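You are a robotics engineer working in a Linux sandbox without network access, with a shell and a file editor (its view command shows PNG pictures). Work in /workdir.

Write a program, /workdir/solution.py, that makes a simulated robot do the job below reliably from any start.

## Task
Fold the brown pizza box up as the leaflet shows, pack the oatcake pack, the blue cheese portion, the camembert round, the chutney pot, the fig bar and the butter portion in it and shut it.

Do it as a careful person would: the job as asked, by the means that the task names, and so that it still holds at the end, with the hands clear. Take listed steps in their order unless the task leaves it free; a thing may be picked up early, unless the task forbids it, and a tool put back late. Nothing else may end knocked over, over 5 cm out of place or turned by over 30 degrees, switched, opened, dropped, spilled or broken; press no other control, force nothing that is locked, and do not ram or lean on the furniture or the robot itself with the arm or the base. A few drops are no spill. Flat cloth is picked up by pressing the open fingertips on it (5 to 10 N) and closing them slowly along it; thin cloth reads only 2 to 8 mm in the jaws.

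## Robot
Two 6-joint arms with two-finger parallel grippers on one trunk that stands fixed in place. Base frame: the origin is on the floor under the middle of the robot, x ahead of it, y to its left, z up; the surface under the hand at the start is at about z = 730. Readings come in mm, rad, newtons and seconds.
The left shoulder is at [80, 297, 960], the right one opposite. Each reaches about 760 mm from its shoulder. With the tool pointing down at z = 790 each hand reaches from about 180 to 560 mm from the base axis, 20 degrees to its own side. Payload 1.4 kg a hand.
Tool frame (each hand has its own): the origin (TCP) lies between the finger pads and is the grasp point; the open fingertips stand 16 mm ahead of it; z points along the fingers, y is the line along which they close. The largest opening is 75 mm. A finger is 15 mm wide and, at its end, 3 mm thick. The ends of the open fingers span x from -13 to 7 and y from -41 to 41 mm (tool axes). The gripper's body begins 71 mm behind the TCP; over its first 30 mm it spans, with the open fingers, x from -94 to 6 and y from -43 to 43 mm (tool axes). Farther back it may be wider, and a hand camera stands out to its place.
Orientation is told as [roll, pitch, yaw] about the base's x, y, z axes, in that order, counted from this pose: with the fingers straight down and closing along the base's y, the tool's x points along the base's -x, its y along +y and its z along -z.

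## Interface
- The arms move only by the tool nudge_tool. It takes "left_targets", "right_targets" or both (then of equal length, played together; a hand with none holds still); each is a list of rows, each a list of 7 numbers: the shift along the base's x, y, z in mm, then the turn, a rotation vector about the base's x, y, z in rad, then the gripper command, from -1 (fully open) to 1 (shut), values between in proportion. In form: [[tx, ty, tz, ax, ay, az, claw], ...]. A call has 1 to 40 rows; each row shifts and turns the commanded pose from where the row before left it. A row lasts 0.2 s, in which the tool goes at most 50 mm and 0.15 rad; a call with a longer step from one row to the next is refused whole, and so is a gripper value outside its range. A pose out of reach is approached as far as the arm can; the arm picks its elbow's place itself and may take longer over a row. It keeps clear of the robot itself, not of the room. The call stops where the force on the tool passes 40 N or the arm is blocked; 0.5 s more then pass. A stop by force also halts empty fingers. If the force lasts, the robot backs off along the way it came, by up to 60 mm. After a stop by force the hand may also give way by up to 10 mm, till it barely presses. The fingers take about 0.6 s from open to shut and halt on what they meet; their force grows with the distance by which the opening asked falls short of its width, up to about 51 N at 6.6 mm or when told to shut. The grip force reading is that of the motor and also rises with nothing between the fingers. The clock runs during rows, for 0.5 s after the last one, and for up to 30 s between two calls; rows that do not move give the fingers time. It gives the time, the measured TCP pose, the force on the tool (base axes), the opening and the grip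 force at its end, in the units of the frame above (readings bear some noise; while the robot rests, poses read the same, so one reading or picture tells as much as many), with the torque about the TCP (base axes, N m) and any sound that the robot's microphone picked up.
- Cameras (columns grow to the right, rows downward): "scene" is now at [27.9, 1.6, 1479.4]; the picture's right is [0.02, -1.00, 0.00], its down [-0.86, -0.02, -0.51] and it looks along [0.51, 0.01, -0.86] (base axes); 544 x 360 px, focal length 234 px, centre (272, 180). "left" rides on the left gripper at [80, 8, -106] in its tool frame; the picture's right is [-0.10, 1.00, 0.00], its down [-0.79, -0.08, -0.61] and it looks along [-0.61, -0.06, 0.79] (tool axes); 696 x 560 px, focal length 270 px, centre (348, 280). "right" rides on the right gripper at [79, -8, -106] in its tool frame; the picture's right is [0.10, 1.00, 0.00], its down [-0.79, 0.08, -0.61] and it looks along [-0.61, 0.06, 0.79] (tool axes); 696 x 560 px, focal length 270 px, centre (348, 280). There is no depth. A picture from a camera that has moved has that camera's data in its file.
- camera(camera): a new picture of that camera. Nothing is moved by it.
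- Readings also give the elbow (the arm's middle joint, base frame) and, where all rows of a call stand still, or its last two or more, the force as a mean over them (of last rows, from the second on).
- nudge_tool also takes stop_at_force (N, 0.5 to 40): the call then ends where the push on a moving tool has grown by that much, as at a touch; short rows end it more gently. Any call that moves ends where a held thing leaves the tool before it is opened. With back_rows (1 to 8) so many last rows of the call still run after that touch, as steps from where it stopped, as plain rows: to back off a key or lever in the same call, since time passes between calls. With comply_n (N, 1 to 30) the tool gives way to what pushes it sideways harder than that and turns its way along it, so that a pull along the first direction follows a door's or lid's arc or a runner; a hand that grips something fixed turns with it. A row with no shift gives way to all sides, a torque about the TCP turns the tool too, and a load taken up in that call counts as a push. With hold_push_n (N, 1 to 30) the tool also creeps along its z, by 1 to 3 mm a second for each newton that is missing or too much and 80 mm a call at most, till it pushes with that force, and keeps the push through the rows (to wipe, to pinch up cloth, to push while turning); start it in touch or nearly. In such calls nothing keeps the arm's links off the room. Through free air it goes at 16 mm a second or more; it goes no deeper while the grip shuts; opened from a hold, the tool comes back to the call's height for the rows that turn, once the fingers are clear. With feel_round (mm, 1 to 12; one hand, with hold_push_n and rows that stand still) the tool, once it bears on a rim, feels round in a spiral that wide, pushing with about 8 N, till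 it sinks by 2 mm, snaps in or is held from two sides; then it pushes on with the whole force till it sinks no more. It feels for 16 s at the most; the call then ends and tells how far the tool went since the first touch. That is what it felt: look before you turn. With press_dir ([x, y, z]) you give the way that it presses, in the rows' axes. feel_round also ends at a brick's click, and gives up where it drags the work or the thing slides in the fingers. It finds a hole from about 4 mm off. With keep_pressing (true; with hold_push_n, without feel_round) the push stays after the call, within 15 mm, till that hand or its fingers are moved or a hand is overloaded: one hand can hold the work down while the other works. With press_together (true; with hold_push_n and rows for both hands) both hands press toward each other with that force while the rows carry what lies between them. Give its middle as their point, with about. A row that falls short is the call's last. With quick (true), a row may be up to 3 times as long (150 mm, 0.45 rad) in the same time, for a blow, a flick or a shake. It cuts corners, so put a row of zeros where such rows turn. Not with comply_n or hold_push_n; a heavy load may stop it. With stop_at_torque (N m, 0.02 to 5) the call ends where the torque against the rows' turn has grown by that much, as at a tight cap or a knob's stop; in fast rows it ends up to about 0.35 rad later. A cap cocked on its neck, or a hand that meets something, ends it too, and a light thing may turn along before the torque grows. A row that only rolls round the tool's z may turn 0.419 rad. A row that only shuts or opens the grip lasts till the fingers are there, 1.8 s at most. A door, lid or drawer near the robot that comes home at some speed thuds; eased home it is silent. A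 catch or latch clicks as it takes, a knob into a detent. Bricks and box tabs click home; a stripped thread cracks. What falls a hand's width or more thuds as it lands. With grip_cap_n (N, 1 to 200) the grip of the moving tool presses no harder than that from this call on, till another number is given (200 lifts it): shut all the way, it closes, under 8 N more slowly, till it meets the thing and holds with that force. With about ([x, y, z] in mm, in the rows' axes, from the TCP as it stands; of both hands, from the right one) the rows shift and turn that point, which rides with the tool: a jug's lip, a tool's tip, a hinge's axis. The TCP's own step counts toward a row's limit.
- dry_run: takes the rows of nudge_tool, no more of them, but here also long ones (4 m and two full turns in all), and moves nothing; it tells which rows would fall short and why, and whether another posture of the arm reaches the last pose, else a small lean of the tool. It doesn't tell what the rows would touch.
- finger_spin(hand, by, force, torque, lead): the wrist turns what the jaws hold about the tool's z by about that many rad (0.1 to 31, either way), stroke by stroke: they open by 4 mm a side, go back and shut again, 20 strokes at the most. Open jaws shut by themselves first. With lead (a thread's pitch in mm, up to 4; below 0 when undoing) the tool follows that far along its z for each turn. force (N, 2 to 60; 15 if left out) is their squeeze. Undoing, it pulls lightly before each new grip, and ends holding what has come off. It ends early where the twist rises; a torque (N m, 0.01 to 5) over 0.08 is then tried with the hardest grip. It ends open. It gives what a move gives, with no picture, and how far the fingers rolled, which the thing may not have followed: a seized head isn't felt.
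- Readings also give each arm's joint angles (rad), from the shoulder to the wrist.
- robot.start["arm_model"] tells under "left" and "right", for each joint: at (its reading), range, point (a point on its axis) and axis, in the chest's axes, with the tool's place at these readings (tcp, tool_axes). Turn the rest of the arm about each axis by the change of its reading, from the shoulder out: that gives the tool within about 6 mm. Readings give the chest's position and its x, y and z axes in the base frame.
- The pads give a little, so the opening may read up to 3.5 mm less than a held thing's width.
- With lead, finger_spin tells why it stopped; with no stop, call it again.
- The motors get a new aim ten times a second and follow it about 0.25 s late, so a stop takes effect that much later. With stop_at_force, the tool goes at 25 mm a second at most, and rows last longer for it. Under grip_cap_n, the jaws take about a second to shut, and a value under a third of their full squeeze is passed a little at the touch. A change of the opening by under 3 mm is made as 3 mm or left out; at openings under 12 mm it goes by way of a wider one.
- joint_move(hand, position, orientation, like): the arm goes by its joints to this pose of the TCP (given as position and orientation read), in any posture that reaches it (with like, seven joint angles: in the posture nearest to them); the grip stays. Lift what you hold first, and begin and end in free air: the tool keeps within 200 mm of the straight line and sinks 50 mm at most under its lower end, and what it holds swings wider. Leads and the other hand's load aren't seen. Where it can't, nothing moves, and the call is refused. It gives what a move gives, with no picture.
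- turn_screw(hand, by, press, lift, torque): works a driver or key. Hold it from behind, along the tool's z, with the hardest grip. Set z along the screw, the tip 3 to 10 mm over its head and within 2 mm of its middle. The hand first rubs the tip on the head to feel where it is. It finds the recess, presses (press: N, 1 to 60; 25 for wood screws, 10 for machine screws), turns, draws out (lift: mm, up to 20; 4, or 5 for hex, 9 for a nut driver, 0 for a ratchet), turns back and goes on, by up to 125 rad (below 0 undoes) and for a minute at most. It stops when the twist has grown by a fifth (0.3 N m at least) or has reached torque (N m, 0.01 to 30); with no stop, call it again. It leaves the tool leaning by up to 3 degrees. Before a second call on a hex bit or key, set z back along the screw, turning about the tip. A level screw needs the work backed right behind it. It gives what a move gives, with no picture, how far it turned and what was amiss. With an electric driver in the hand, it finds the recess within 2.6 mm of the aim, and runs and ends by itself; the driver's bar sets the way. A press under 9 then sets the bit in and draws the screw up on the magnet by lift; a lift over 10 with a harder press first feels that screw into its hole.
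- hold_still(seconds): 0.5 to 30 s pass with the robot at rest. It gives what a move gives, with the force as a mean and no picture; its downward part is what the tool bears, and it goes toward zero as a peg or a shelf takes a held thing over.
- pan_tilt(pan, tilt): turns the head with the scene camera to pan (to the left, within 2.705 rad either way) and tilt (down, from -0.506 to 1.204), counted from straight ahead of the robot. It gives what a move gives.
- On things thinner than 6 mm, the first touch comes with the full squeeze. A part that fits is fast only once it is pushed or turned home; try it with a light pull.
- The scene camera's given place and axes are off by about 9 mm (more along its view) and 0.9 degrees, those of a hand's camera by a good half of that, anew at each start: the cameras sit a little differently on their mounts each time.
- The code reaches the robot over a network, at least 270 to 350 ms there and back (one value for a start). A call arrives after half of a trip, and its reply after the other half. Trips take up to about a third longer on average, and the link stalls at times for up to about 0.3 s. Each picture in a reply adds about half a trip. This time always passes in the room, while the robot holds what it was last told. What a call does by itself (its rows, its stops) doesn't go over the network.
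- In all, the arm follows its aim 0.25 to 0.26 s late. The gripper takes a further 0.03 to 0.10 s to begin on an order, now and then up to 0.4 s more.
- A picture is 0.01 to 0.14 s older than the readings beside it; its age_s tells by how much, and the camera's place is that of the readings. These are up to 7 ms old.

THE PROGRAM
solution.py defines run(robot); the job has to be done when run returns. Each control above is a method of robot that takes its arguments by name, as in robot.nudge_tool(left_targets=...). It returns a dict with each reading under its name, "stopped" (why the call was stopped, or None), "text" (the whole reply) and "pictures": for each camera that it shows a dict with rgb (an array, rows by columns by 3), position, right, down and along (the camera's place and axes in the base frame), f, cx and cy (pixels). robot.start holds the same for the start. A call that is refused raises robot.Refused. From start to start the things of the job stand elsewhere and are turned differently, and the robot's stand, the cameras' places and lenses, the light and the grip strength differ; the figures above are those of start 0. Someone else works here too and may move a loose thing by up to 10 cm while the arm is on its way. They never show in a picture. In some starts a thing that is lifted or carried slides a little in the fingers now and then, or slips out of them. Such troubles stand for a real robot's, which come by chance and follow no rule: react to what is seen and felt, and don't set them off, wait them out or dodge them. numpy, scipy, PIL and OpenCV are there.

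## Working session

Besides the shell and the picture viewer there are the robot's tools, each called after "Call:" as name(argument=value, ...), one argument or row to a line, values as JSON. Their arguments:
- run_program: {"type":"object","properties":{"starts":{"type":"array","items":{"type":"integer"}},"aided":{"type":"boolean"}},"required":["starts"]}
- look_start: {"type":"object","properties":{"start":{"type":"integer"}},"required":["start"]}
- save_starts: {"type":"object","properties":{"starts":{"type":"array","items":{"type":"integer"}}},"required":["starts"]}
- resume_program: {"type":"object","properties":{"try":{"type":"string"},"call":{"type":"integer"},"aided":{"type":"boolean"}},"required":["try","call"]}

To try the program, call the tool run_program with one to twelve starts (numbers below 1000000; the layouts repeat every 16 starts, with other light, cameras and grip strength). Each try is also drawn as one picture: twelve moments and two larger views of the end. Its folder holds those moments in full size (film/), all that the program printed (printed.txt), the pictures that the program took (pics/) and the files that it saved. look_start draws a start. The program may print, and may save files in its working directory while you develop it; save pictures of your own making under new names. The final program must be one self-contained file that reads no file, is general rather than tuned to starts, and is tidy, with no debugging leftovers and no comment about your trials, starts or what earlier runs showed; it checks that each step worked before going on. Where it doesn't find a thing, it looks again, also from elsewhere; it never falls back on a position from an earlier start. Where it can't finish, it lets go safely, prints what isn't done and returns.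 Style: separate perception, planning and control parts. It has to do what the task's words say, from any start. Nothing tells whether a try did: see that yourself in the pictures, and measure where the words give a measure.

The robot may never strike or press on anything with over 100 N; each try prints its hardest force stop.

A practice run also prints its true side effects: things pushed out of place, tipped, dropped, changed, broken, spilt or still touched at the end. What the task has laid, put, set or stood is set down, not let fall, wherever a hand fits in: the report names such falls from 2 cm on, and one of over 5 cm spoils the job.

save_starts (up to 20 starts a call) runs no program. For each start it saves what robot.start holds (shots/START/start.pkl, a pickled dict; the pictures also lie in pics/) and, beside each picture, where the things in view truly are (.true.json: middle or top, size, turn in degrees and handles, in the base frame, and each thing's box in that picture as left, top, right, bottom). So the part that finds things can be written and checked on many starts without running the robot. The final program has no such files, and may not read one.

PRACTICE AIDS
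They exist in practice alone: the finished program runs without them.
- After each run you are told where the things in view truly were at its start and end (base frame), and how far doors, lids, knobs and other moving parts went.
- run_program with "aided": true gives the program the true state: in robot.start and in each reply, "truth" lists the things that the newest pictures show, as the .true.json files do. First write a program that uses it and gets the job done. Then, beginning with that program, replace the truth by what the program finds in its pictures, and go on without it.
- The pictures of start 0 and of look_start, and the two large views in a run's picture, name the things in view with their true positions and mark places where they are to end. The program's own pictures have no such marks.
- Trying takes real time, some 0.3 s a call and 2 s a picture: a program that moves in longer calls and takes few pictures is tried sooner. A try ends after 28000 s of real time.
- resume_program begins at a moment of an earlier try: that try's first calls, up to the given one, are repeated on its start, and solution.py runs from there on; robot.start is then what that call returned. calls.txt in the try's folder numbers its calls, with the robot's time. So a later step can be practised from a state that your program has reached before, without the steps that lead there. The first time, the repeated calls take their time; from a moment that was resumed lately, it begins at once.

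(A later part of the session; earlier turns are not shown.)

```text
Not done: raise the back wall; pack the foods; shut the lid

start 51: the program ran to its end; ended at 951 s after 326 calls; force stops 0; side effects: none; picture: runs/060_start51/film.png
truly, at the start (base frame, mm): brown pizza box middle [419.0, -136.0, 731.0], turned -179.0 degrees; oatcake pack middle [337.0, 185.0, 743.0], turned -85.0 degrees; brown pizza box inside top [419.0, -138.0, 733.0], turned -179.0 degrees; blue cheese portion middle [344.0, 109.0, 742.0], turned -85.0 degrees; camembert round middle [422.0, 192.0, 743.0], turned -85.0 degrees; chutney pot middle [428.0, 116.0, 743.0], turned -85.0 degrees; fig bar middle [506.0, 199.0, 742.0], turned -85.0 degrees; butter portion middle [513.0, 124.0, 742.0], turned -85.0 degrees; brown pizza box right side middle [300.0, -139.0, 731.0], turned to 0.0 degrees (shut 90.0, open 0.0); brown pizza box right front ear middle [297.0, -15.0, 731.0], turned to -0.0 degrees (shut 90.0, open 0.0); steel tray middle [425.0, 154.0, 736.0], turned -85.0 degrees; brown pizza box front wall middle [415.0, -13.0, 731.0], turned to -0.0 degrees (shut 90.0, open 0.0); brown pizza box right back ear middle [303.0, -263.0, 731.0], turned to 0.0 degrees (shut 90.0, open 0.0); brown pizza box wall top middle [415.0, 15.0, 731.0], turned to -0.0 degrees (shut 90.0, open 0.0); brown pizza box inner wall middle [414.0, 43.0, 731.0], turned to 0.0 degrees (shut 90.0, open 0.0); brown pizza box back wall middle [422.0, -260.0, 731.0], turned to -0.0 degrees (shut 90.0, open 0.0)
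truly, at the end (base frame, mm): brown pizza box middle [411.0, -78.0, 732.0], turned -180.0 degrees; oatcake pack middle [337.0, 186.0, 743.0], turned -85.0 degrees; brown pizza box inside top [411.0, -80.0, 733.0], turned -180.0 degrees; blue cheese portion middle [343.0, 110.0, 742.0], turned -85.0 degrees; camembert round middle [422.0, 193.0, 743.0], turned -85.0 degrees; chutney pot middle [428.0, 117.0, 743.0], turned -85.0 degrees; fig bar middle [507.0, 200.0, 742.0], turned -85.0 degrees; butter portion middle [513.0, 124.0, 742.0], turned -85.0 degrees; brown pizza box lid flap middle [412.0, -416.0, 752.0], turned to 84.8 degrees (shut 90.0, open 0.0); brown pizza box right lid wing middle [320.0, -324.0, 751.0], turned to 84.8 degrees (shut 90.0, open 0.0); steel tray middle [425.0, 155.0, 736.0], turned -85.0 degrees; brown pizza box lid middle [412.0, -320.0, 731.0], turned to 0.0 degrees (shut 90.0, open 0.0); brown pizza box inner wall middle [411.0, 70.0, 772.0], turned to 62.7 degrees (shut 90.0, open 0.0); brown pizza box wall top middle [411.0, 71.0, 746.0], turned to 22.1 degrees (shut 90.0, open 0.0); brown pizza box left lid wing middle [502.0, -323.0, 751.0], turned to 87.8 degrees (shut 90.0, open 0.0); brown pizza box right front ear middle [342.0, 25.0, 760.0], turned to 76.3 degrees (shut 90.0, open 0.0)
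truly, parts that move: brown pizza box right side turns from 90 (shut) to 0 (open) degrees: 0 at the start, 0 to 137.3 on the way, 81.8 at the end; brown pizza box right front ear turns from 90 (shut) to 0 (open) degrees: -0 at the start, -4 to 151.7 on the way, 76.3 at the end; brown pizza box front wall turns from 90 (shut) to 0 (open) degrees: -0 at the start, -2.6 to 90.6 on the way, 15 at the end; brown pizza box right back ear turns from 90 (shut) to 0 (open) degrees: 0 at the start, -4.2 to 150.2 on the way, 83.2 at the end; brown pizza box wall top turns from 90 (shut) to 0 (open) degrees: -0 at the start, -0.1 to 60.4 on the way, 22.1 at the end; brown pizza box inner wall turns from 90 (shut) to 0 (open) degrees: 0 at the start, 0 to 122.2 on the way, 62.7 at the end; brown pizza box back wall turns from 90 (shut) to 0 (open) degrees: -0 at the start, -0.4 to 0.6 on the way, -0 at the end; brown pizza box left side turns from 90 (shut) to 0 (open) degrees: 0 at the start, 0 to 147.9 on the way, 87.3 at the end
Not done: raise the back wall; pack the foods; shut the lid

start 53: the program ran to its end; ended at 910 s after 327 calls; force stops 0; side effects: none; picture: runs/060_start53/film.png
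truly, at the start (base frame, mm): brown pizza box middle [394.0, -192.0, 731.0], turned 174.0 degrees; oatcake pack middle [305.0, 111.0, 743.0], turned 9.0 degrees; brown pizza box inside top [394.0, -194.0, 733.0], turned 174.0 degrees; blue cheese portion middle [380.0, 122.0, 742.0], turned 9.0 degrees; camembert round middle [293.0, 195.0, 743.0], turned 9.0 degrees; chutney pot middle [368.0, 206.0, 743.0], turned 9.0 degrees; fig bar middle [280.0, 279.0, 742.0], turned 9.0 degrees; butter portion middle [355.0, 290.0, 742.0], turned 9.0 degrees; steel tray middle [330.0, 201.0, 736.0], turned 9.0 degrees; brown pizza box right front ear middle [290.0, -54.0, 731.0], turned to -0.0 degrees (shut 90.0, open 0.0); brown pizza box right side middle [276.0, -179.0, 731.0], turned to 0.0 degrees (shut 90.0, open 0.0); brown pizza box front wall middle [408.0, -69.0, 731.0], turned to -0.0 degrees (shut 90.0, open 0.0); brown pizza box wall top middle [411.0, -41.0, 731.0], turned to -0.0 degrees (shut 90.0, open 0.0); brown pizza box inner wall middle [414.0, -14.0, 731.0], turned to 0.0 degrees (shut 90.0, open 0.0); brown pizza box left front ear middle [526.0, -81.0, 731.0], turned to -0.0 degrees (shut 90.0, open 0.0); brown pizza box right back ear middle [262.0, -301.0, 731.0], turned to 0.0 degrees (shut 90.0, open 0.0)
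truly, at the end (base frame, mm): brown pizza box middle [415.0, -77.0, 731.0], turned -179.0 degrees; oatcake pack middle [305.0, 111.0, 743.0], turned 9.0 degrees; brown pizza box inside top [415.0, -78.0, 733.0], turned -179.0 degrees; blue cheese portion middle [380.0, 122.0, 742.0], turned 9.0 degrees; camembert round middle [292.0, 195.0, 743.0], turned 9.0 degrees; chutney pot middle [368.0, 207.0, 743.0], turned 9.0 degrees; fig bar middle [280.0, 279.0, 742.0], turned 9.0 degrees; butter portion middle [355.0, 291.0, 742.0], turned 9.0 degrees; steel tray middle [330.0, 201.0, 736.0], turned 9.0 degrees; brown pizza box lid flap middle [420.0, -414.0, 752.0], turned to 85.1 degrees (shut 90.0, open 0.0); brown pizza box right lid wing middle [327.0, -323.0, 751.0], turned to 85.2 degrees (shut 90.0, open 0.0); brown pizza box lid middle [418.0, -319.0, 731.0], turned to 0.0 degrees (shut 90.0, open 0.0); brown pizza box inner wall middle [413.0, 71.0, 774.0], turned to 56.3 degrees (shut 90.0, open 0.0); red napkin middle [615.0, 348.0, 747.0], its own corners [[594.0, 452.0, 731.0], [521.0, 336.0, 735.0], [606.0, 204.0, 756.0], [717.0, 404.0, 731.0]], 35% lying open; brown pizza box wall top middle [413.0, 72.0, 748.0], turned to 26.2 degrees (shut 90.0, open 0.0); brown pizza box left lid wing middle [509.0, -321.0, 751.0], turned to 87.0 degrees (shut 90.0, open 0.0)
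truly, parts that move: brown pizza box right front ear turns from 90 (shut) to 0 (open) degrees: -0 at the start, -3.6 to 151.5 on the way, 75.6 at the end; brown pizza box right side turns from 90 (shut) to 0 (open) degrees: 0 at the start, 0 to 137 on the way, 81.6 at the end; brown pizza box front wall turns from 90 (shut) to 0 (open) degrees: -0 at the start, -4.6 to 90.6 on the way, 16.3 at the end; brown pizza box wall top turns from 90 (shut) to 0 (open) degrees: -0 at the start, -0 to 60.4 on the way, 26.2 at the end; brown pizza box inner wall turns from 90 (shut) to 0 (open) degrees: 0 at the start, 0 to 123.4 on the way, 56.3 at the end; brown pizza box left front ear turns from 90 (shut) to 0 (open) degrees: -0 at the start, -27.8 to 144.4 on the way, 84.9 at the end; brown pizza box right back ear turns from 90 (shut) to 0 (open) degrees: 0 at the start, -3.8 to 149.5 on the way, 82.7 at the end; brown pizza box back wall turns from 90 (shut) to 0 (open) degrees: -0 at the start, -0.9 to 0.9 on the way, -0 at the end
Not done: raise the back wall; pack the foods; shut the lid

start 54: the program ran to its end; ended at 872 s after 303 calls; force stops 1, the hardest at 40 N; side effects: none; picture: runs/060_start54/film.png
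truly, at the start (base frame, mm): brown pizza box middle [533.0, -262.0, 731.0], turned 170.0 degrees; oatcake pack middle [445.0, 153.0, 743.0], turned -100.0 degrees; brown pizza box inside top [533.0, -264.0, 733.0], turned 170.0 degrees; blue cheese portion middle [432.0, 78.0, 742.0], turned -100.0 degrees; camembert round middle [529.0, 138.0, 743.0], turned -100.0 degrees; chutney pot middle [516.0, 63.0, 743.0], turned -100.0 degrees; fig bar middle [613.0, 123.0, 742.0], turned -100.0 degrees; butter portion middle [599.0, 49.0, 742.0], turned -100.0 degrees; steel tray middle [522.0, 101.0, 736.0], turned -100.0 degrees; brown pizza box right front ear middle [439.0, -118.0, 731.0], turned to -0.0 degrees (shut 90.0, open 0.0); brown pizza box right side middle [416.0, -241.0, 731.0], turned to 0.0 degrees (shut 90.0, open 0.0); brown pizza box right back ear middle [394.0, -362.0, 731.0], turned to 0.0 degrees (shut 90.0, open 0.0); brown pizza box front wall middle [555.0, -141.0, 731.0], turned to -0.0 degrees (shut 90.0, open 0.0); brown pizza box wall top middle [560.0, -113.0, 731.0], turned to -0.0 degrees (shut 90.0, open 0.0); brown pizza box inner wall middle [565.0, -86.0, 731.0], turned to 0.0 degrees (shut 90.0, open 0.0); brown pizza box back wall middle [511.0, -384.0, 731.0], turned to -0.0 degrees (shut 90.0, open 0.0)
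truly, at the end (base frame, mm): brown pizza box middle [441.0, -133.0, 732.0], turned -179.0 degrees; oatcake pack middle [445.0, 153.0, 743.0], turned -100.0 degrees; brown pizza box inside top [441.0, -135.0, 733.0], turned -179.0 degrees; blue cheese portion middle [432.0, 78.0, 742.0], turned -100.0 degrees; camembert round middle [529.0, 138.0, 743.0], turned -100.0 degrees; chutney pot middle [516.0, 63.0, 743.0], turned -100.0 degrees; fig bar middle [613.0, 123.0, 742.0], turned -100.0 degrees; butter portion middle [599.0, 49.0, 742.0], turned -100.0 degrees; brown pizza box lid flap middle [446.0, -471.0, 752.0], turned to 84.9 degrees (shut 90.0, open 0.0); brown pizza box right lid wing middle [355.0, -380.0, 751.0], turned to 90.9 degrees (shut 90.0, open 0.0); brown pizza box lid middle [444.0, -376.0, 731.0], turned to 0.0 degrees (shut 90.0, open 0.0); brown pizza box left lid wing middle [535.0, -378.0, 751.0], turned to 86.9 degrees (shut 90.0, open 0.0); brown pizza box right back ear middle [372.0, -233.0, 759.0], turned to 83.3 degrees (shut 90.0, open 0.0); steel tray middle [522.0, 101.0, 736.0], turned -100.0 degrees; brown pizza box back wall middle [442.0, -257.0, 732.0], turned to -0.0 degrees (shut 90.0, open 0.0); brown pizza box inner wall middle [438.0, 13.0, 772.0], turned to 61.1 degrees (shut 90.0, open 0.0)
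truly, parts that move: brown pizza box right front ear turns from 90 (shut) to 0 (open) degrees: -0 at the start, -6.8 to 150.2 on the way, 79.1 at the end; brown pizza box right side turns from 90 (shut) to 0 (open) degrees: 0 at the start, 0 to 139.1 on the way, 82.9 at the end; brown pizza box right back ear turns from 90 (shut) to 0 (open) degrees: 0 at the start, -6.8 to 150.9 on the way, 83.3 at the end; brown pizza box front wall turns from 90 (shut) to 0 (open) degrees: -0 at the start, -1.4 to 90.7 on the way, 14.9 at the end; brown pizza box wall top turns from 90 (shut) to 0 (open) degrees: -0 at the start, -0.1 to 60.1 on the way, 26 at the end; brown pizza box inner wall turns from 90 (shut) to 0 (open) degrees: 0 at the start, 0 to 122.8 on the way, 61.1 at the end; brown pizza box back wall turns from 90 (shut) to 0 (open) degrees: -0 at the start, -0.9 to 0.3 on the way, -0 at the end; brown pizza box right lid wing turns from 90 (shut) to 0 (open) degrees: 0 at the start, 0 to 152.8 on the way, 90.9 at the end
Not done: raise the back wall; pack the foods; shut the lid

start 57: the program ran to its end; ended at 1145 s after 398 calls; force stops 2, the hardest at 40 N; side effects: none; picture: runs/060_start57/film.png
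truly, at the start (base frame, mm): brown pizza box middle [461.0, -306.0, 731.0], turned 179.0 degrees; oatcake pack middle [402.0, 14.0, 743.0], turned -9.0 degrees; brown pizza box inside top [461.0, -308.0, 733.0], turned 179.0 degrees; blue cheese portion middle [477.0, 2.0, 742.0], turned -9.0 degrees; camembert round middle [415.0, 98.0, 743.0], turned -9.0 degrees; chutney pot middle [490.0, 86.0, 743.0], turned -9.0 degrees; fig bar middle [429.0, 182.0, 742.0], turned -9.0 degrees; butter portion middle [504.0, 170.0, 742.0], turned -9.0 degrees; brown pizza box right front ear middle [346.0, -178.0, 731.0], turned to -0.0 degrees (shut 90.0, open 0.0); brown pizza box inner wall middle [465.0, -127.0, 731.0], turned to 0.0 degrees (shut 90.0, open 0.0); brown pizza box wall top middle [465.0, -154.0, 731.0], turned to -0.0 degrees (shut 90.0, open 0.0); brown pizza box front wall middle [464.0, -182.0, 731.0], turned to -0.0 degrees (shut 90.0, open 0.0); brown pizza box right side middle [342.0, -303.0, 731.0], turned to 0.0 degrees (shut 90.0, open 0.0); steel tray middle [453.0, 92.0, 736.0], turned -9.0 degrees; brown pizza box left front ear middle [583.0, -184.0, 731.0], turned to -0.0 degrees (shut 90.0, open 0.0); brown pizza box right back ear middle [339.0, -426.0, 731.0], turned to 0.0 degrees (shut 90.0, open 0.0)
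truly, at the end (base frame, mm): brown pizza box middle [415.0, -178.0, 732.0], turned 180.0 degrees; oatcake pack middle [402.0, 14.0, 743.0], turned -9.0 degrees; brown pizza box inside top [415.0, -180.0, 733.0], turned 180.0 degrees; blue cheese portion middle [477.0, 2.0, 742.0], turned -9.0 degrees; camembert round middle [415.0, 98.0, 743.0], turned -9.0 degrees; chutney pot middle [490.0, 86.0, 743.0], turned -9.0 degrees; fig bar middle [429.0, 182.0, 742.0], turned -9.0 degrees; butter portion middle [504.0, 170.0, 742.0], turned -9.0 degrees; brown pizza box lid flap middle [413.0, -516.0, 752.0], turned to 84.7 degrees (shut 90.0, open 0.0); brown pizza box right lid wing middle [305.0, -423.0, 735.0], turned to 9.9 degrees (shut 90.0, open 0.0); brown pizza box lid middle [414.0, -420.0, 731.0], turned to 0.1 degrees (shut 90.0, open 0.0); brown pizza box left lid wing middle [504.0, -424.0, 751.0], turned to 87.1 degrees (shut 90.0, open 0.0); brown pizza box right back ear middle [349.0, -276.0, 755.0], turned to 83.6 degrees (shut 90.0, open 0.0); brown pizza box back wall middle [415.0, -302.0, 732.0], turned to -0.1 degrees (shut 90.0, open 0.0); steel tray middle [453.0, 92.0, 736.0], turned -9.0 degrees; brown pizza box left back ear middle [482.0, -278.0, 757.0], turned to 83.4 degrees (shut 90.0, open 0.0)
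truly, parts that move: brown pizza box right front ear turns from 90 (shut) to 0 (open) degrees: -0 at the start, -4.9 to 150.8 on the way, 89.6 at the end; brown pizza box inner wall turns from 90 (shut) to 0 (open) degrees: 0 at the start, 0 to 111.4 on the way, 97.6 at the end; brown pizza box wall top turns from 90 (shut) to 0 (open) degrees: -0 at the start, -0.1 to 96.6 on the way, 81.5 at the end; brown pizza box front wall turns from 90 (shut) to 0 (open) degrees: -0 at the start, -1.2 to 90.7 on the way, 89.5 at the end; brown pizza box right side turns from 90 (shut) to 0 (open) degrees: 0 at the start, 0 to 137.8 on the way, 91.2 at the end; brown pizza box left front ear turns from 90 (shut) to 0 (open) degrees: -0 at the start, -26.4 to 146.9 on the way, 89.6 at the end; brown pizza box right back ear turns from 90 (shut) to 0 (open) degrees: 0 at the start, -5.1 to 150.2 on the way, 83.6 at the end; brown pizza box back wall turns from 90 (shut) to 0 (open) degrees: -0 at the start, -1.7 to 0.5 on the way, -0.1 at the end
Not done: raise the back wall; pack the foods; shut the lid

start 58: the program ran to its end; ended at 928 s after 335 calls; force stops 0; side effects: none; picture: runs/060_start58/film.png
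truly, at the start (base frame, mm): brown pizza box middle [396.0, -283.0, 731.0], turned -178.0 degrees; oatcake pack middle [331.0, 125.0, 743.0], turned -109.0 degrees; brown pizza box inside top [396.0, -285.0, 733.0], turned -178.0 degrees; blue cheese portion middle [306.0, 53.0, 742.0], turned -109.0 degrees; camembert round middle [411.0, 98.0, 743.0], turned -109.0 degrees; chutney pot middle [387.0, 26.0, 743.0], turned -109.0 degrees; fig bar middle [492.0, 71.0, 742.0], turned -109.0 degrees; butter portion middle [467.0, -1.0, 742.0], turned -109.0 degrees; brown pizza box right front ear middle [272.0, -164.0, 731.0], turned to -0.0 degrees (shut 90.0, open 0.0); brown pizza box wall top middle [390.0, -132.0, 731.0], turned to -0.0 degrees (shut 90.0, open 0.0); brown pizza box front wall middle [391.0, -160.0, 731.0], turned to -0.0 degrees (shut 90.0, open 0.0); brown pizza box inner wall middle [388.0, -105.0, 731.0], turned to 0.0 degrees (shut 90.0, open 0.0); brown pizza box right side middle [278.0, -289.0, 731.0], turned to 0.0 degrees (shut 90.0, open 0.0); brown pizza box left front ear middle [509.0, -153.0, 731.0], turned to -0.0 degrees (shut 90.0, open 0.0); steel tray middle [399.0, 62.0, 736.0], turned -109.0 degrees; brown pizza box left side middle [515.0, -278.0, 731.0], turned to 0.0 degrees (shut 90.0, open 0.0)
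truly, at the end (base frame, mm): brown pizza box middle [367.0, -123.0, 737.0], turned 165.0 degrees; oatcake pack middle [330.0, 126.0, 743.0], turned -108.0 degrees; brown pizza box inside top [367.0, -124.0, 739.0], turned 165.0 degrees; blue cheese portion middle [306.0, 54.0, 742.0], turned -108.0 degrees; camembert round middle [411.0, 99.0, 743.0], turned -108.0 degrees; chutney pot middle [387.0, 27.0, 743.0], turned -108.0 degrees; fig bar middle [492.0, 72.0, 742.0], turned -108.0 degrees; butter portion middle [468.0, 0.0, 742.0], turned -108.0 degrees; brown pizza box lid flap middle [282.0, -450.0, 753.0], turned to 84.0 degrees (shut 90.0, open 0.0); brown pizza box left lid wing middle [393.0, -383.0, 756.0], turned to 87.6 degrees (shut 90.0, open 0.0); brown pizza box lid middle [307.0, -357.0, 733.0], turned to 0.5 degrees (shut 90.0, open 0.0); brown pizza box right lid wing middle [201.0, -333.0, 730.0], turned to 0.4 degrees (shut 90.0, open 0.0); steel tray middle [399.0, 63.0, 736.0], turned -108.0 degrees; brown pizza box back wall middle [336.0, -243.0, 735.0], turned to 0.4 degrees (shut 90.0, open 0.0); brown pizza box left back ear middle [407.0, -236.0, 763.0], turned to 83.5 degrees (shut 90.0, open 0.0); brown pizza box right back ear middle [273.0, -201.0, 761.0], turned to 83.5 degrees (shut 90.0, open 0.0)
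truly, parts that move: brown pizza box right front ear turns from 90 (shut) to 0 (open) degrees: -0 at the start, -1.8 to 150.5 on the way, 88.6 at the end; brown pizza box wall top turns from 90 (shut) to 0 (open) degrees: -0 at the start, -0.1 to 60.2 on the way, 26.2 at the end; brown pizza box front wall turns from 90 (shut) to 0 (open) degrees: -0 at the start, -1.4 to 90.9 on the way, 29.4 at the end; brown pizza box inner wall turns from 90 (shut) to 0 (open) degrees: 0 at the start, 0 to 124.4 on the way, 53.8 at the end; brown pizza box right side turns from 90 (shut) to 0 (open) degrees: 0 at the start, 0 to 135.7 on the way, 80.7 at the end; brown pizza box left front ear turns from 90 (shut) to 0 (open) degrees: -0 at the start, -28 to 147.4 on the way, 85.8 at the end; brown pizza box left side turns from 90 (shut) to 0 (open) degrees: 0 at the start, 0 to 148.1 on the way, 87.8 at the end; brown pizza box back wall turns from 90 (shut) to 0 (open) degrees: -0 at the start, -0.7 to 0.7 on the way, 0.4 at the end
Not done: raise the back wall; pack the foods; shut the lid

start 59: the program ran to its end; ended at 898 s after 322 calls; force stops 0; side effects: none; picture: runs/060_start59/film.png
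truly, at the start (base frame, mm): brown pizza box middle [405.0, -173.0, 731.0], turned 145.0 degrees; oatcake pack middle [357.0, 205.0, 743.0], turned -93.0 degrees; brown pizza box inside top [404.0, -175.0, 733.0], turned 145.0 degrees; blue cheese portion middle [353.0, 129.0, 742.0], turned -93.0 degrees; camembert round middle [442.0, 201.0, 743.0], turned -93.0 degrees; chutney pot middle [438.0, 125.0, 743.0], turned -93.0 degrees; fig bar middle [527.0, 196.0, 742.0], turned -93.0 degrees; butter portion middle [523.0, 120.0, 742.0], turned -93.0 degrees; steel tray middle [440.0, 163.0, 736.0], turned -93.0 degrees; brown pizza box right side middle [308.0, -106.0, 731.0], turned to 0.0 degrees (shut 90.0, open 0.0); brown pizza box right front ear middle [379.0, -3.0, 731.0], turned to 0.0 degrees (shut 90.0, open 0.0); brown pizza box right back ear middle [238.0, -207.0, 731.0], turned to 0.0 degrees (shut 90.0, open 0.0); brown pizza box front wall middle [476.0, -72.0, 731.0], turned to -0.0 degrees (shut 90.0, open 0.0); brown pizza box wall top middle [492.0, -49.0, 731.0], turned to -0.0 degrees (shut 90.0, open 0.0); brown pizza box back wall middle [335.0, -275.0, 731.0], turned to -0.0 degrees (shut 90.0, open 0.0); brown pizza box inner wall middle [507.0, -26.0, 731.0], turned to -0.0 degrees (shut 90.0, open 0.0)
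truly, at the end (base frame, mm): brown pizza box middle [412.0, -81.0, 732.0], turned 180.0 degrees; oatcake pack middle [357.0, 205.0, 743.0], turned -93.0 degrees; brown pizza box inside top [412.0, -82.0, 733.0], turned 180.0 degrees; blue cheese portion middle [383.0, 124.0, 742.0], turned -101.0 degrees; camembert round middle [442.0, 201.0, 743.0], turned -93.0 degrees; chutney pot middle [438.0, 125.0, 743.0], turned -93.0 degrees; fig bar middle [527.0, 196.0, 742.0], turned -93.0 degrees; butter portion middle [523.0, 120.0, 742.0], turned -93.0 degrees; brown pizza box lid flap middle [410.0, -419.0, 752.0], turned to 84.6 degrees (shut 90.0, open 0.0); brown pizza box right lid wing middle [320.0, -326.0, 751.0], turned to 86.5 degrees (shut 90.0, open 0.0); steel tray middle [440.0, 163.0, 736.0], turned -93.0 degrees; brown pizza box lid middle [411.0, -323.0, 731.0], turned to 0.1 degrees (shut 90.0, open 0.0); brown pizza box inner wall middle [414.0, 67.0, 772.0], turned to 65.2 degrees (shut 90.0, open 0.0); brown pizza box left lid wing middle [501.0, -327.0, 751.0], turned to 87.9 degrees (shut 90.0, open 0.0); brown pizza box wall top middle [414.0, 69.0, 746.0], turned to 20.7 degrees (shut 90.0, open 0.0); brown pizza box right front ear middle [344.0, 22.0, 760.0], turned to 78.2 degrees (shut 90.0, open 0.0)
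truly, parts that move: brown pizza box right side turns from 90 (shut) to 0 (open) degrees: 0 at the start, 0 to 138.4 on the way, 82.5 at the end; brown pizza box right front ear turns from 90 (shut) to 0 (open) degrees: 0 at the start, -5.8 to 151.3 on the way, 78.2 at the end; brown pizza box right back ear turns from 90 (shut) to 0 (open) degrees: 0 at the start, -6 to 150.6 on the way, 83.1 at the end; brown pizza box front wall turns from 90 (shut) to 0 (open) degrees: -0 at the start, -2.4 to 90.6 on the way, 15 at the end; brown pizza box wall top turns from 90 (shut) to 0 (open) degrees: -0 at the start, -0.1 to 60 on the way, 20.7 at the end; brown pizza box back wall turns from 90 (shut) to 0 (open) degrees: -0 at the start, -1.1 to 0.5 on the way, -0.1 at the end; brown pizza box inner wall turns from 90 (shut) to 0 (open) degrees: -0 at the start, -0 to 125.5 on the way, 65.2 at the end; brown pizza box left back ear turns from 90 (shut) to 0 (open) degrees: 0 at the start, -28.2 to 150.5 on the way, 83.3 at the end
Not done: raise the back wall; pack the foods; shut the lid

start 60: the program ran to its end; ended at 935 s after 323 calls; force stops 0; side effects: none; picture: runs/060_start60/film.png
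truly, at the start (base frame, mm): brown pizza box middle [507.0, -186.0, 731.0], turned -168.0 degrees; oatcake pack middle [485.0, 324.0, 743.0], turned -174.0 degrees; brown pizza box inside top [508.0, -188.0, 733.0], turned -168.0 degrees; blue cheese portion middle [409.0, 317.0, 742.0], turned -174.0 degrees; camembert round middle [493.0, 240.0, 743.0], turned -174.0 degrees; chutney pot middle [417.0, 232.0, 743.0], turned -174.0 degrees; fig bar middle [501.0, 155.0, 742.0], turned -174.0 degrees; butter portion middle [425.0, 148.0, 742.0], turned -174.0 degrees; steel tray middle [455.0, 236.0, 736.0], turned -174.0 degrees; brown pizza box right front ear middle [366.0, -89.0, 731.0], turned to -0.0 degrees (shut 90.0, open 0.0); brown pizza box inner wall middle [471.0, -11.0, 731.0], turned to 0.0 degrees (shut 90.0, open 0.0); brown pizza box right side middle [391.0, -211.0, 731.0], turned to 0.0 degrees (shut 90.0, open 0.0); brown pizza box wall top middle [476.0, -38.0, 731.0], turned to -0.0 degrees (shut 90.0, open 0.0); brown pizza box front wall middle [482.0, -65.0, 731.0], turned to -0.0 degrees (shut 90.0, open 0.0); brown pizza box right back ear middle [417.0, -331.0, 731.0], turned to 0.0 degrees (shut 90.0, open 0.0); brown pizza box left front ear middle [598.0, -40.0, 731.0], turned to -0.0 degrees (shut 90.0, open 0.0)
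truly, at the end (base frame, mm): brown pizza box middle [439.0, -84.0, 732.0], turned -180.0 degrees; oatcake pack middle [485.0, 324.0, 743.0], turned -174.0 degrees; brown pizza box inside top [439.0, -86.0, 733.0], turned -180.0 degrees; blue cheese portion middle [409.0, 317.0, 742.0], turned -174.0 degrees; camembert round middle [493.0, 240.0, 743.0], turned -174.0 degrees; chutney pot middle [417.0, 232.0, 743.0], turned -174.0 degrees; fig bar middle [501.0, 155.0, 742.0], turned -174.0 degrees; butter portion middle [425.0, 148.0, 742.0], turned -174.0 degrees; brown pizza box lid flap middle [439.0, -422.0, 752.0], turned to 84.6 degrees (shut 90.0, open 0.0); steel tray middle [455.0, 236.0, 736.0], turned -174.0 degrees; brown pizza box right lid wing middle [349.0, -330.0, 751.0], turned to 89.7 degrees (shut 90.0, open 0.0); brown pizza box lid middle [439.0, -326.0, 731.0], turned to 0.1 degrees (shut 90.0, open 0.0); brown pizza box inner wall middle [439.0, 71.0, 771.0], turned to 62.9 degrees (shut 90.0, open 0.0); brown pizza box wall top middle [439.0, 66.0, 745.0], turned to 7.9 degrees (shut 90.0, open 0.0); brown pizza box left lid wing middle [529.0, -330.0, 751.0], turned to 87.3 degrees (shut 90.0, open 0.0); brown pizza box right front ear middle [370.0, 13.0, 759.0], turned to 87.1 degrees (shut 90.0, open 0.0)
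truly, parts that move: brown pizza box right front ear turns from 90 (shut) to 0 (open) degrees: -0 at the start, -6.5 to 150.6 on the way, 87.1 at the end; brown pizza box inner wall turns from 90 (shut) to 0 (open) degrees: 0 at the start, 0 to 121.4 on the way, 62.9 at the end; brown pizza box right side turns from 90 (shut) to 0 (open) degrees: 0 at the start, 0 to 138.9 on the way, 82.8 at the end; brown pizza box wall top turns from 90 (shut) to 0 (open) degrees: -0 at the start, -0.1 to 20.7 on the way, 7.9 at the end; brown pizza box front wall turns from 90 (shut) to 0 (open) degrees: -0 at the start, -1.4 to 90.6 on the way, 14.6 at the end; brown pizza box right back ear turns from 90 (shut) to 0 (open) degrees: 0 at the start, -6.7 to 150.6 on the way, 83.6 at the end; brown pizza box left front ear turns from 90 (shut) to 0 (open) degrees: -0 at the start, -27 to 150 on the way, 88.1 at the end; brown pizza box back wall turns from 90 (shut) to 0 (open) degrees: -0 at the start, -0.9 to 0.3 on the way, -0.1 at the end
Not done: raise the back wall; pack the foods; shut the lid

start 62: the program ran to its end; ended at 968 s after 337 calls; force stops 0; side effects: none; picture: runs/060_start62/film.png
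truly, at the start (base frame, mm): brown pizza box middle [509.0, -159.0, 731.0], turned -170.0 degrees; oatcake pack middle [510.0, 331.0, 743.0], turned -152.0 degrees; brown pizza box inside top [510.0, -161.0, 733.0], turned -170.0 degrees; blue cheese portion middle [442.0, 296.0, 742.0], turned -152.0 degrees; camembert round middle [549.0, 256.0, 743.0], turned -152.0 degrees; chutney pot middle [482.0, 221.0, 743.0], turned -152.0 degrees; fig bar middle [589.0, 181.0, 742.0], turned -152.0 degrees; butter portion middle [521.0, 145.0, 742.0], turned -152.0 degrees; brown pizza box right front ear middle [372.0, -56.0, 731.0], turned to -0.0 degrees (shut 90.0, open 0.0); brown pizza box right side middle [392.0, -179.0, 731.0], turned to 0.0 degrees (shut 90.0, open 0.0); steel tray middle [516.0, 238.0, 736.0], turned -152.0 degrees; brown pizza box wall top middle [484.0, -10.0, 731.0], turned to -0.0 degrees (shut 90.0, open 0.0); brown pizza box front wall middle [489.0, -37.0, 731.0], turned to -0.0 degrees (shut 90.0, open 0.0); brown pizza box inner wall middle [479.0, 17.0, 731.0], turned to 0.0 degrees (shut 90.0, open 0.0); brown pizza box right back ear middle [413.0, -301.0, 731.0], turned to 0.0 degrees (shut 90.0, open 0.0); brown pizza box left front ear middle [605.0, -16.0, 731.0], turned to -0.0 degrees (shut 90.0, open 0.0)
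truly, at the end (base frame, mm): brown pizza box middle [443.0, -76.0, 732.0], turned 179.0 degrees; oatcake pack middle [510.0, 331.0, 743.0], turned -152.0 degrees; brown pizza box inside top [443.0, -77.0, 733.0], turned 179.0 degrees; blue cheese portion middle [442.0, 296.0, 742.0], turned -152.0 degrees; camembert round middle [549.0, 256.0, 743.0], turned -152.0 degrees; chutney pot middle [482.0, 221.0, 743.0], turned -152.0 degrees; fig bar middle [589.0, 181.0, 742.0], turned -152.0 degrees; butter portion middle [521.0, 145.0, 742.0], turned -152.0 degrees; brown pizza box lid flap middle [438.0, -414.0, 752.0], turned to 84.8 degrees (shut 90.0, open 0.0); brown pizza box right lid wing middle [350.0, -320.0, 751.0], turned to 90.7 degrees (shut 90.0, open 0.0); steel tray middle [516.0, 238.0, 736.0], turned -152.0 degrees; brown pizza box lid middle [440.0, -318.0, 731.0], turned to 0.1 degrees (shut 90.0, open 0.0); brown pizza box inner wall middle [445.0, 71.0, 773.0], turned to 59.0 degrees (shut 90.0, open 0.0); brown pizza box wall top middle [445.0, 73.0, 747.0], turned to 26.4 degrees (shut 90.0, open 0.0); brown pizza box right front ear middle [375.0, 26.0, 760.0], turned to 79.4 degrees (shut 90.0, open 0.0); brown pizza box left lid wing middle [530.0, -322.0, 751.0], turned to 85.7 degrees (shut 90.0, open 0.0)
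truly, parts that move: brown pizza box right front ear turns from 90 (shut) to 0 (open) degrees: -0 at the start, -4.3 to 150.6 on the way, 79.4 at the end; brown pizza box right side turns from 90 (shut) to 0 (open) degrees: 0 at the start, 0 to 137.5 on the way, 81.9 at the end; brown pizza box wall top turns from 90 (shut) to 0 (open) degrees: -0 at the start, -0.1 to 60.4 on the way, 26.4 at the end; brown pizza box front wall turns from 90 (shut) to 0 (open) degrees: -0 at the start, -1 to 90.6 on the way, 15.9 at the end; brown pizza box inner wall turns from 90 (shut) to 0 (open) degrees: 0 at the start, -0.1 to 132.8 on the way, 59 at the end; brown pizza box right back ear turns from 90 (shut) to 0 (open) degrees: 0 at the start, -4.4 to 150.1 on the way, 83.1 at the end; brown pizza box left front ear turns from 90 (shut) to 0 (open) degrees: -0 at the start, -27.8 to 149.2 on the way, 87.7 at the end; brown pizza box back wall turns from 90 (shut) to 0 (open) degrees: -0 at the start, -0.8 to 0.3 on the way, -0.2 at the end
Not done: raise the back wall; pack the foods; shut the lid

start 63: the program ran to its end; ended at 933 s after 330 calls; force stops 3, the hardest at 40 N; side effects: none; picture: runs/060_start63/film.png
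truly, at the start (base frame, mm): brown pizza box middle [531.0, -108.0, 731.0], turned 157.0 degrees; oatcake pack middle [465.0, 258.0, 743.0], turned -100.0 degrees; brown pizza box inside top [530.0, -109.0, 733.0], turned 157.0 degrees; blue cheese portion middle [452.0, 183.0, 742.0], turned -100.0 degrees; camembert round middle [548.0, 243.0, 743.0], turned -100.0 degrees; chutney pot middle [536.0, 169.0, 743.0], turned -100.0 degrees; fig bar middle [632.0, 229.0, 742.0], turned -100.0 degrees; butter portion middle [619.0, 154.0, 742.0], turned -100.0 degrees; brown pizza box right side middle [422.0, -61.0, 731.0], turned to 0.0 degrees (shut 90.0, open 0.0); steel tray middle [542.0, 206.0, 736.0], turned -100.0 degrees; brown pizza box right back ear middle [373.0, -174.0, 731.0], turned to 0.0 degrees (shut 90.0, open 0.0); brown pizza box right front ear middle [472.0, 54.0, 731.0], turned to -0.0 degrees (shut 90.0, open 0.0); brown pizza box right lid wing middle [333.0, -290.0, 731.0], turned to 0.0 degrees (shut 90.0, open 0.0); brown pizza box back wall middle [482.0, -221.0, 731.0], turned to -0.0 degrees (shut 90.0, open 0.0); brown pizza box front wall middle [580.0, 6.0, 731.0], turned to -0.0 degrees (shut 90.0, open 0.0); brown pizza box inner wall middle [602.0, 57.0, 731.0], turned to 0.0 degrees (shut 90.0, open 0.0)
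truly, at the end (base frame, mm): brown pizza box middle [443.0, -83.0, 732.0], turned 178.0 degrees; oatcake pack middle [465.0, 258.0, 743.0], turned -100.0 degrees; brown pizza box inside top [443.0, -85.0, 733.0], turned 178.0 degrees; blue cheese portion middle [452.0, 183.0, 742.0], turned -100.0 degrees; camembert round middle [548.0, 243.0, 743.0], turned -100.0 degrees; chutney pot middle [536.0, 169.0, 743.0], turned -100.0 degrees; fig bar middle [632.0, 229.0, 742.0], turned -100.0 degrees; butter portion middle [619.0, 154.0, 742.0], turned -100.0 degrees; brown pizza box lid flap middle [432.0, -421.0, 752.0], turned to 84.7 degrees (shut 90.0, open 0.0); brown pizza box right lid wing middle [345.0, -326.0, 751.0], turned to 89.1 degrees (shut 90.0, open 0.0); steel tray middle [542.0, 206.0, 736.0], turned -100.0 degrees; brown pizza box lid middle [435.0, -325.0, 731.0], turned to 0.1 degrees (shut 90.0, open 0.0); brown pizza box inner wall middle [447.0, 67.0, 772.0], turned to 58.1 degrees (shut 90.0, open 0.0); brown pizza box wall top middle [447.0, 66.0, 746.0], turned to 22.5 degrees (shut 90.0, open 0.0); brown pizza box left lid wing middle [525.0, -331.0, 751.0], turned to 88.1 degrees (shut 90.0, open 0.0); brown pizza box right front ear middle [377.0, 19.0, 760.0], turned to 81.8 degrees (shut 90.0, open 0.0)
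truly, parts that move: brown pizza box right side turns from 90 (shut) to 0 (open) degrees: 0 at the start, 0 to 137.9 on the way, 82.2 at the end; brown pizza box right back ear turns from 90 (shut) to 0 (open) degrees: 0 at the start, -5.1 to 149.9 on the way, 83 at the end; brown pizza box right front ear turns from 90 (shut) to 0 (open) degrees: -0 at the start, -4.9 to 151.5 on the way, 81.8 at the end; brown pizza box right lid wing turns from 90 (shut) to 0 (open) degrees: 0 at the start, 0 to 150.6 on the way, 89.1 at the end; brown pizza box back wall turns from 90 (shut) to 0 (open) degrees: -0 at the start, -0.7 to 0.4 on the way, -0.1 at the end; brown pizza box front wall turns from 90 (shut) to 0 (open) degrees: -0 at the start, -1 to 90.6 on the way, 14.5 at the end; brown pizza box inner wall turns from 90 (shut) to 0 (open) degrees: 0 at the start, 0 to 124.4 on the way, 58.1 at the end; brown pizza box wall top turns from 90 (shut) to 0 (open) degrees: -0 at the start, -0.2 to 60.3 on the way, 22.5 at the end
Not done: raise the back wall; pack the foods; shut the lid
```

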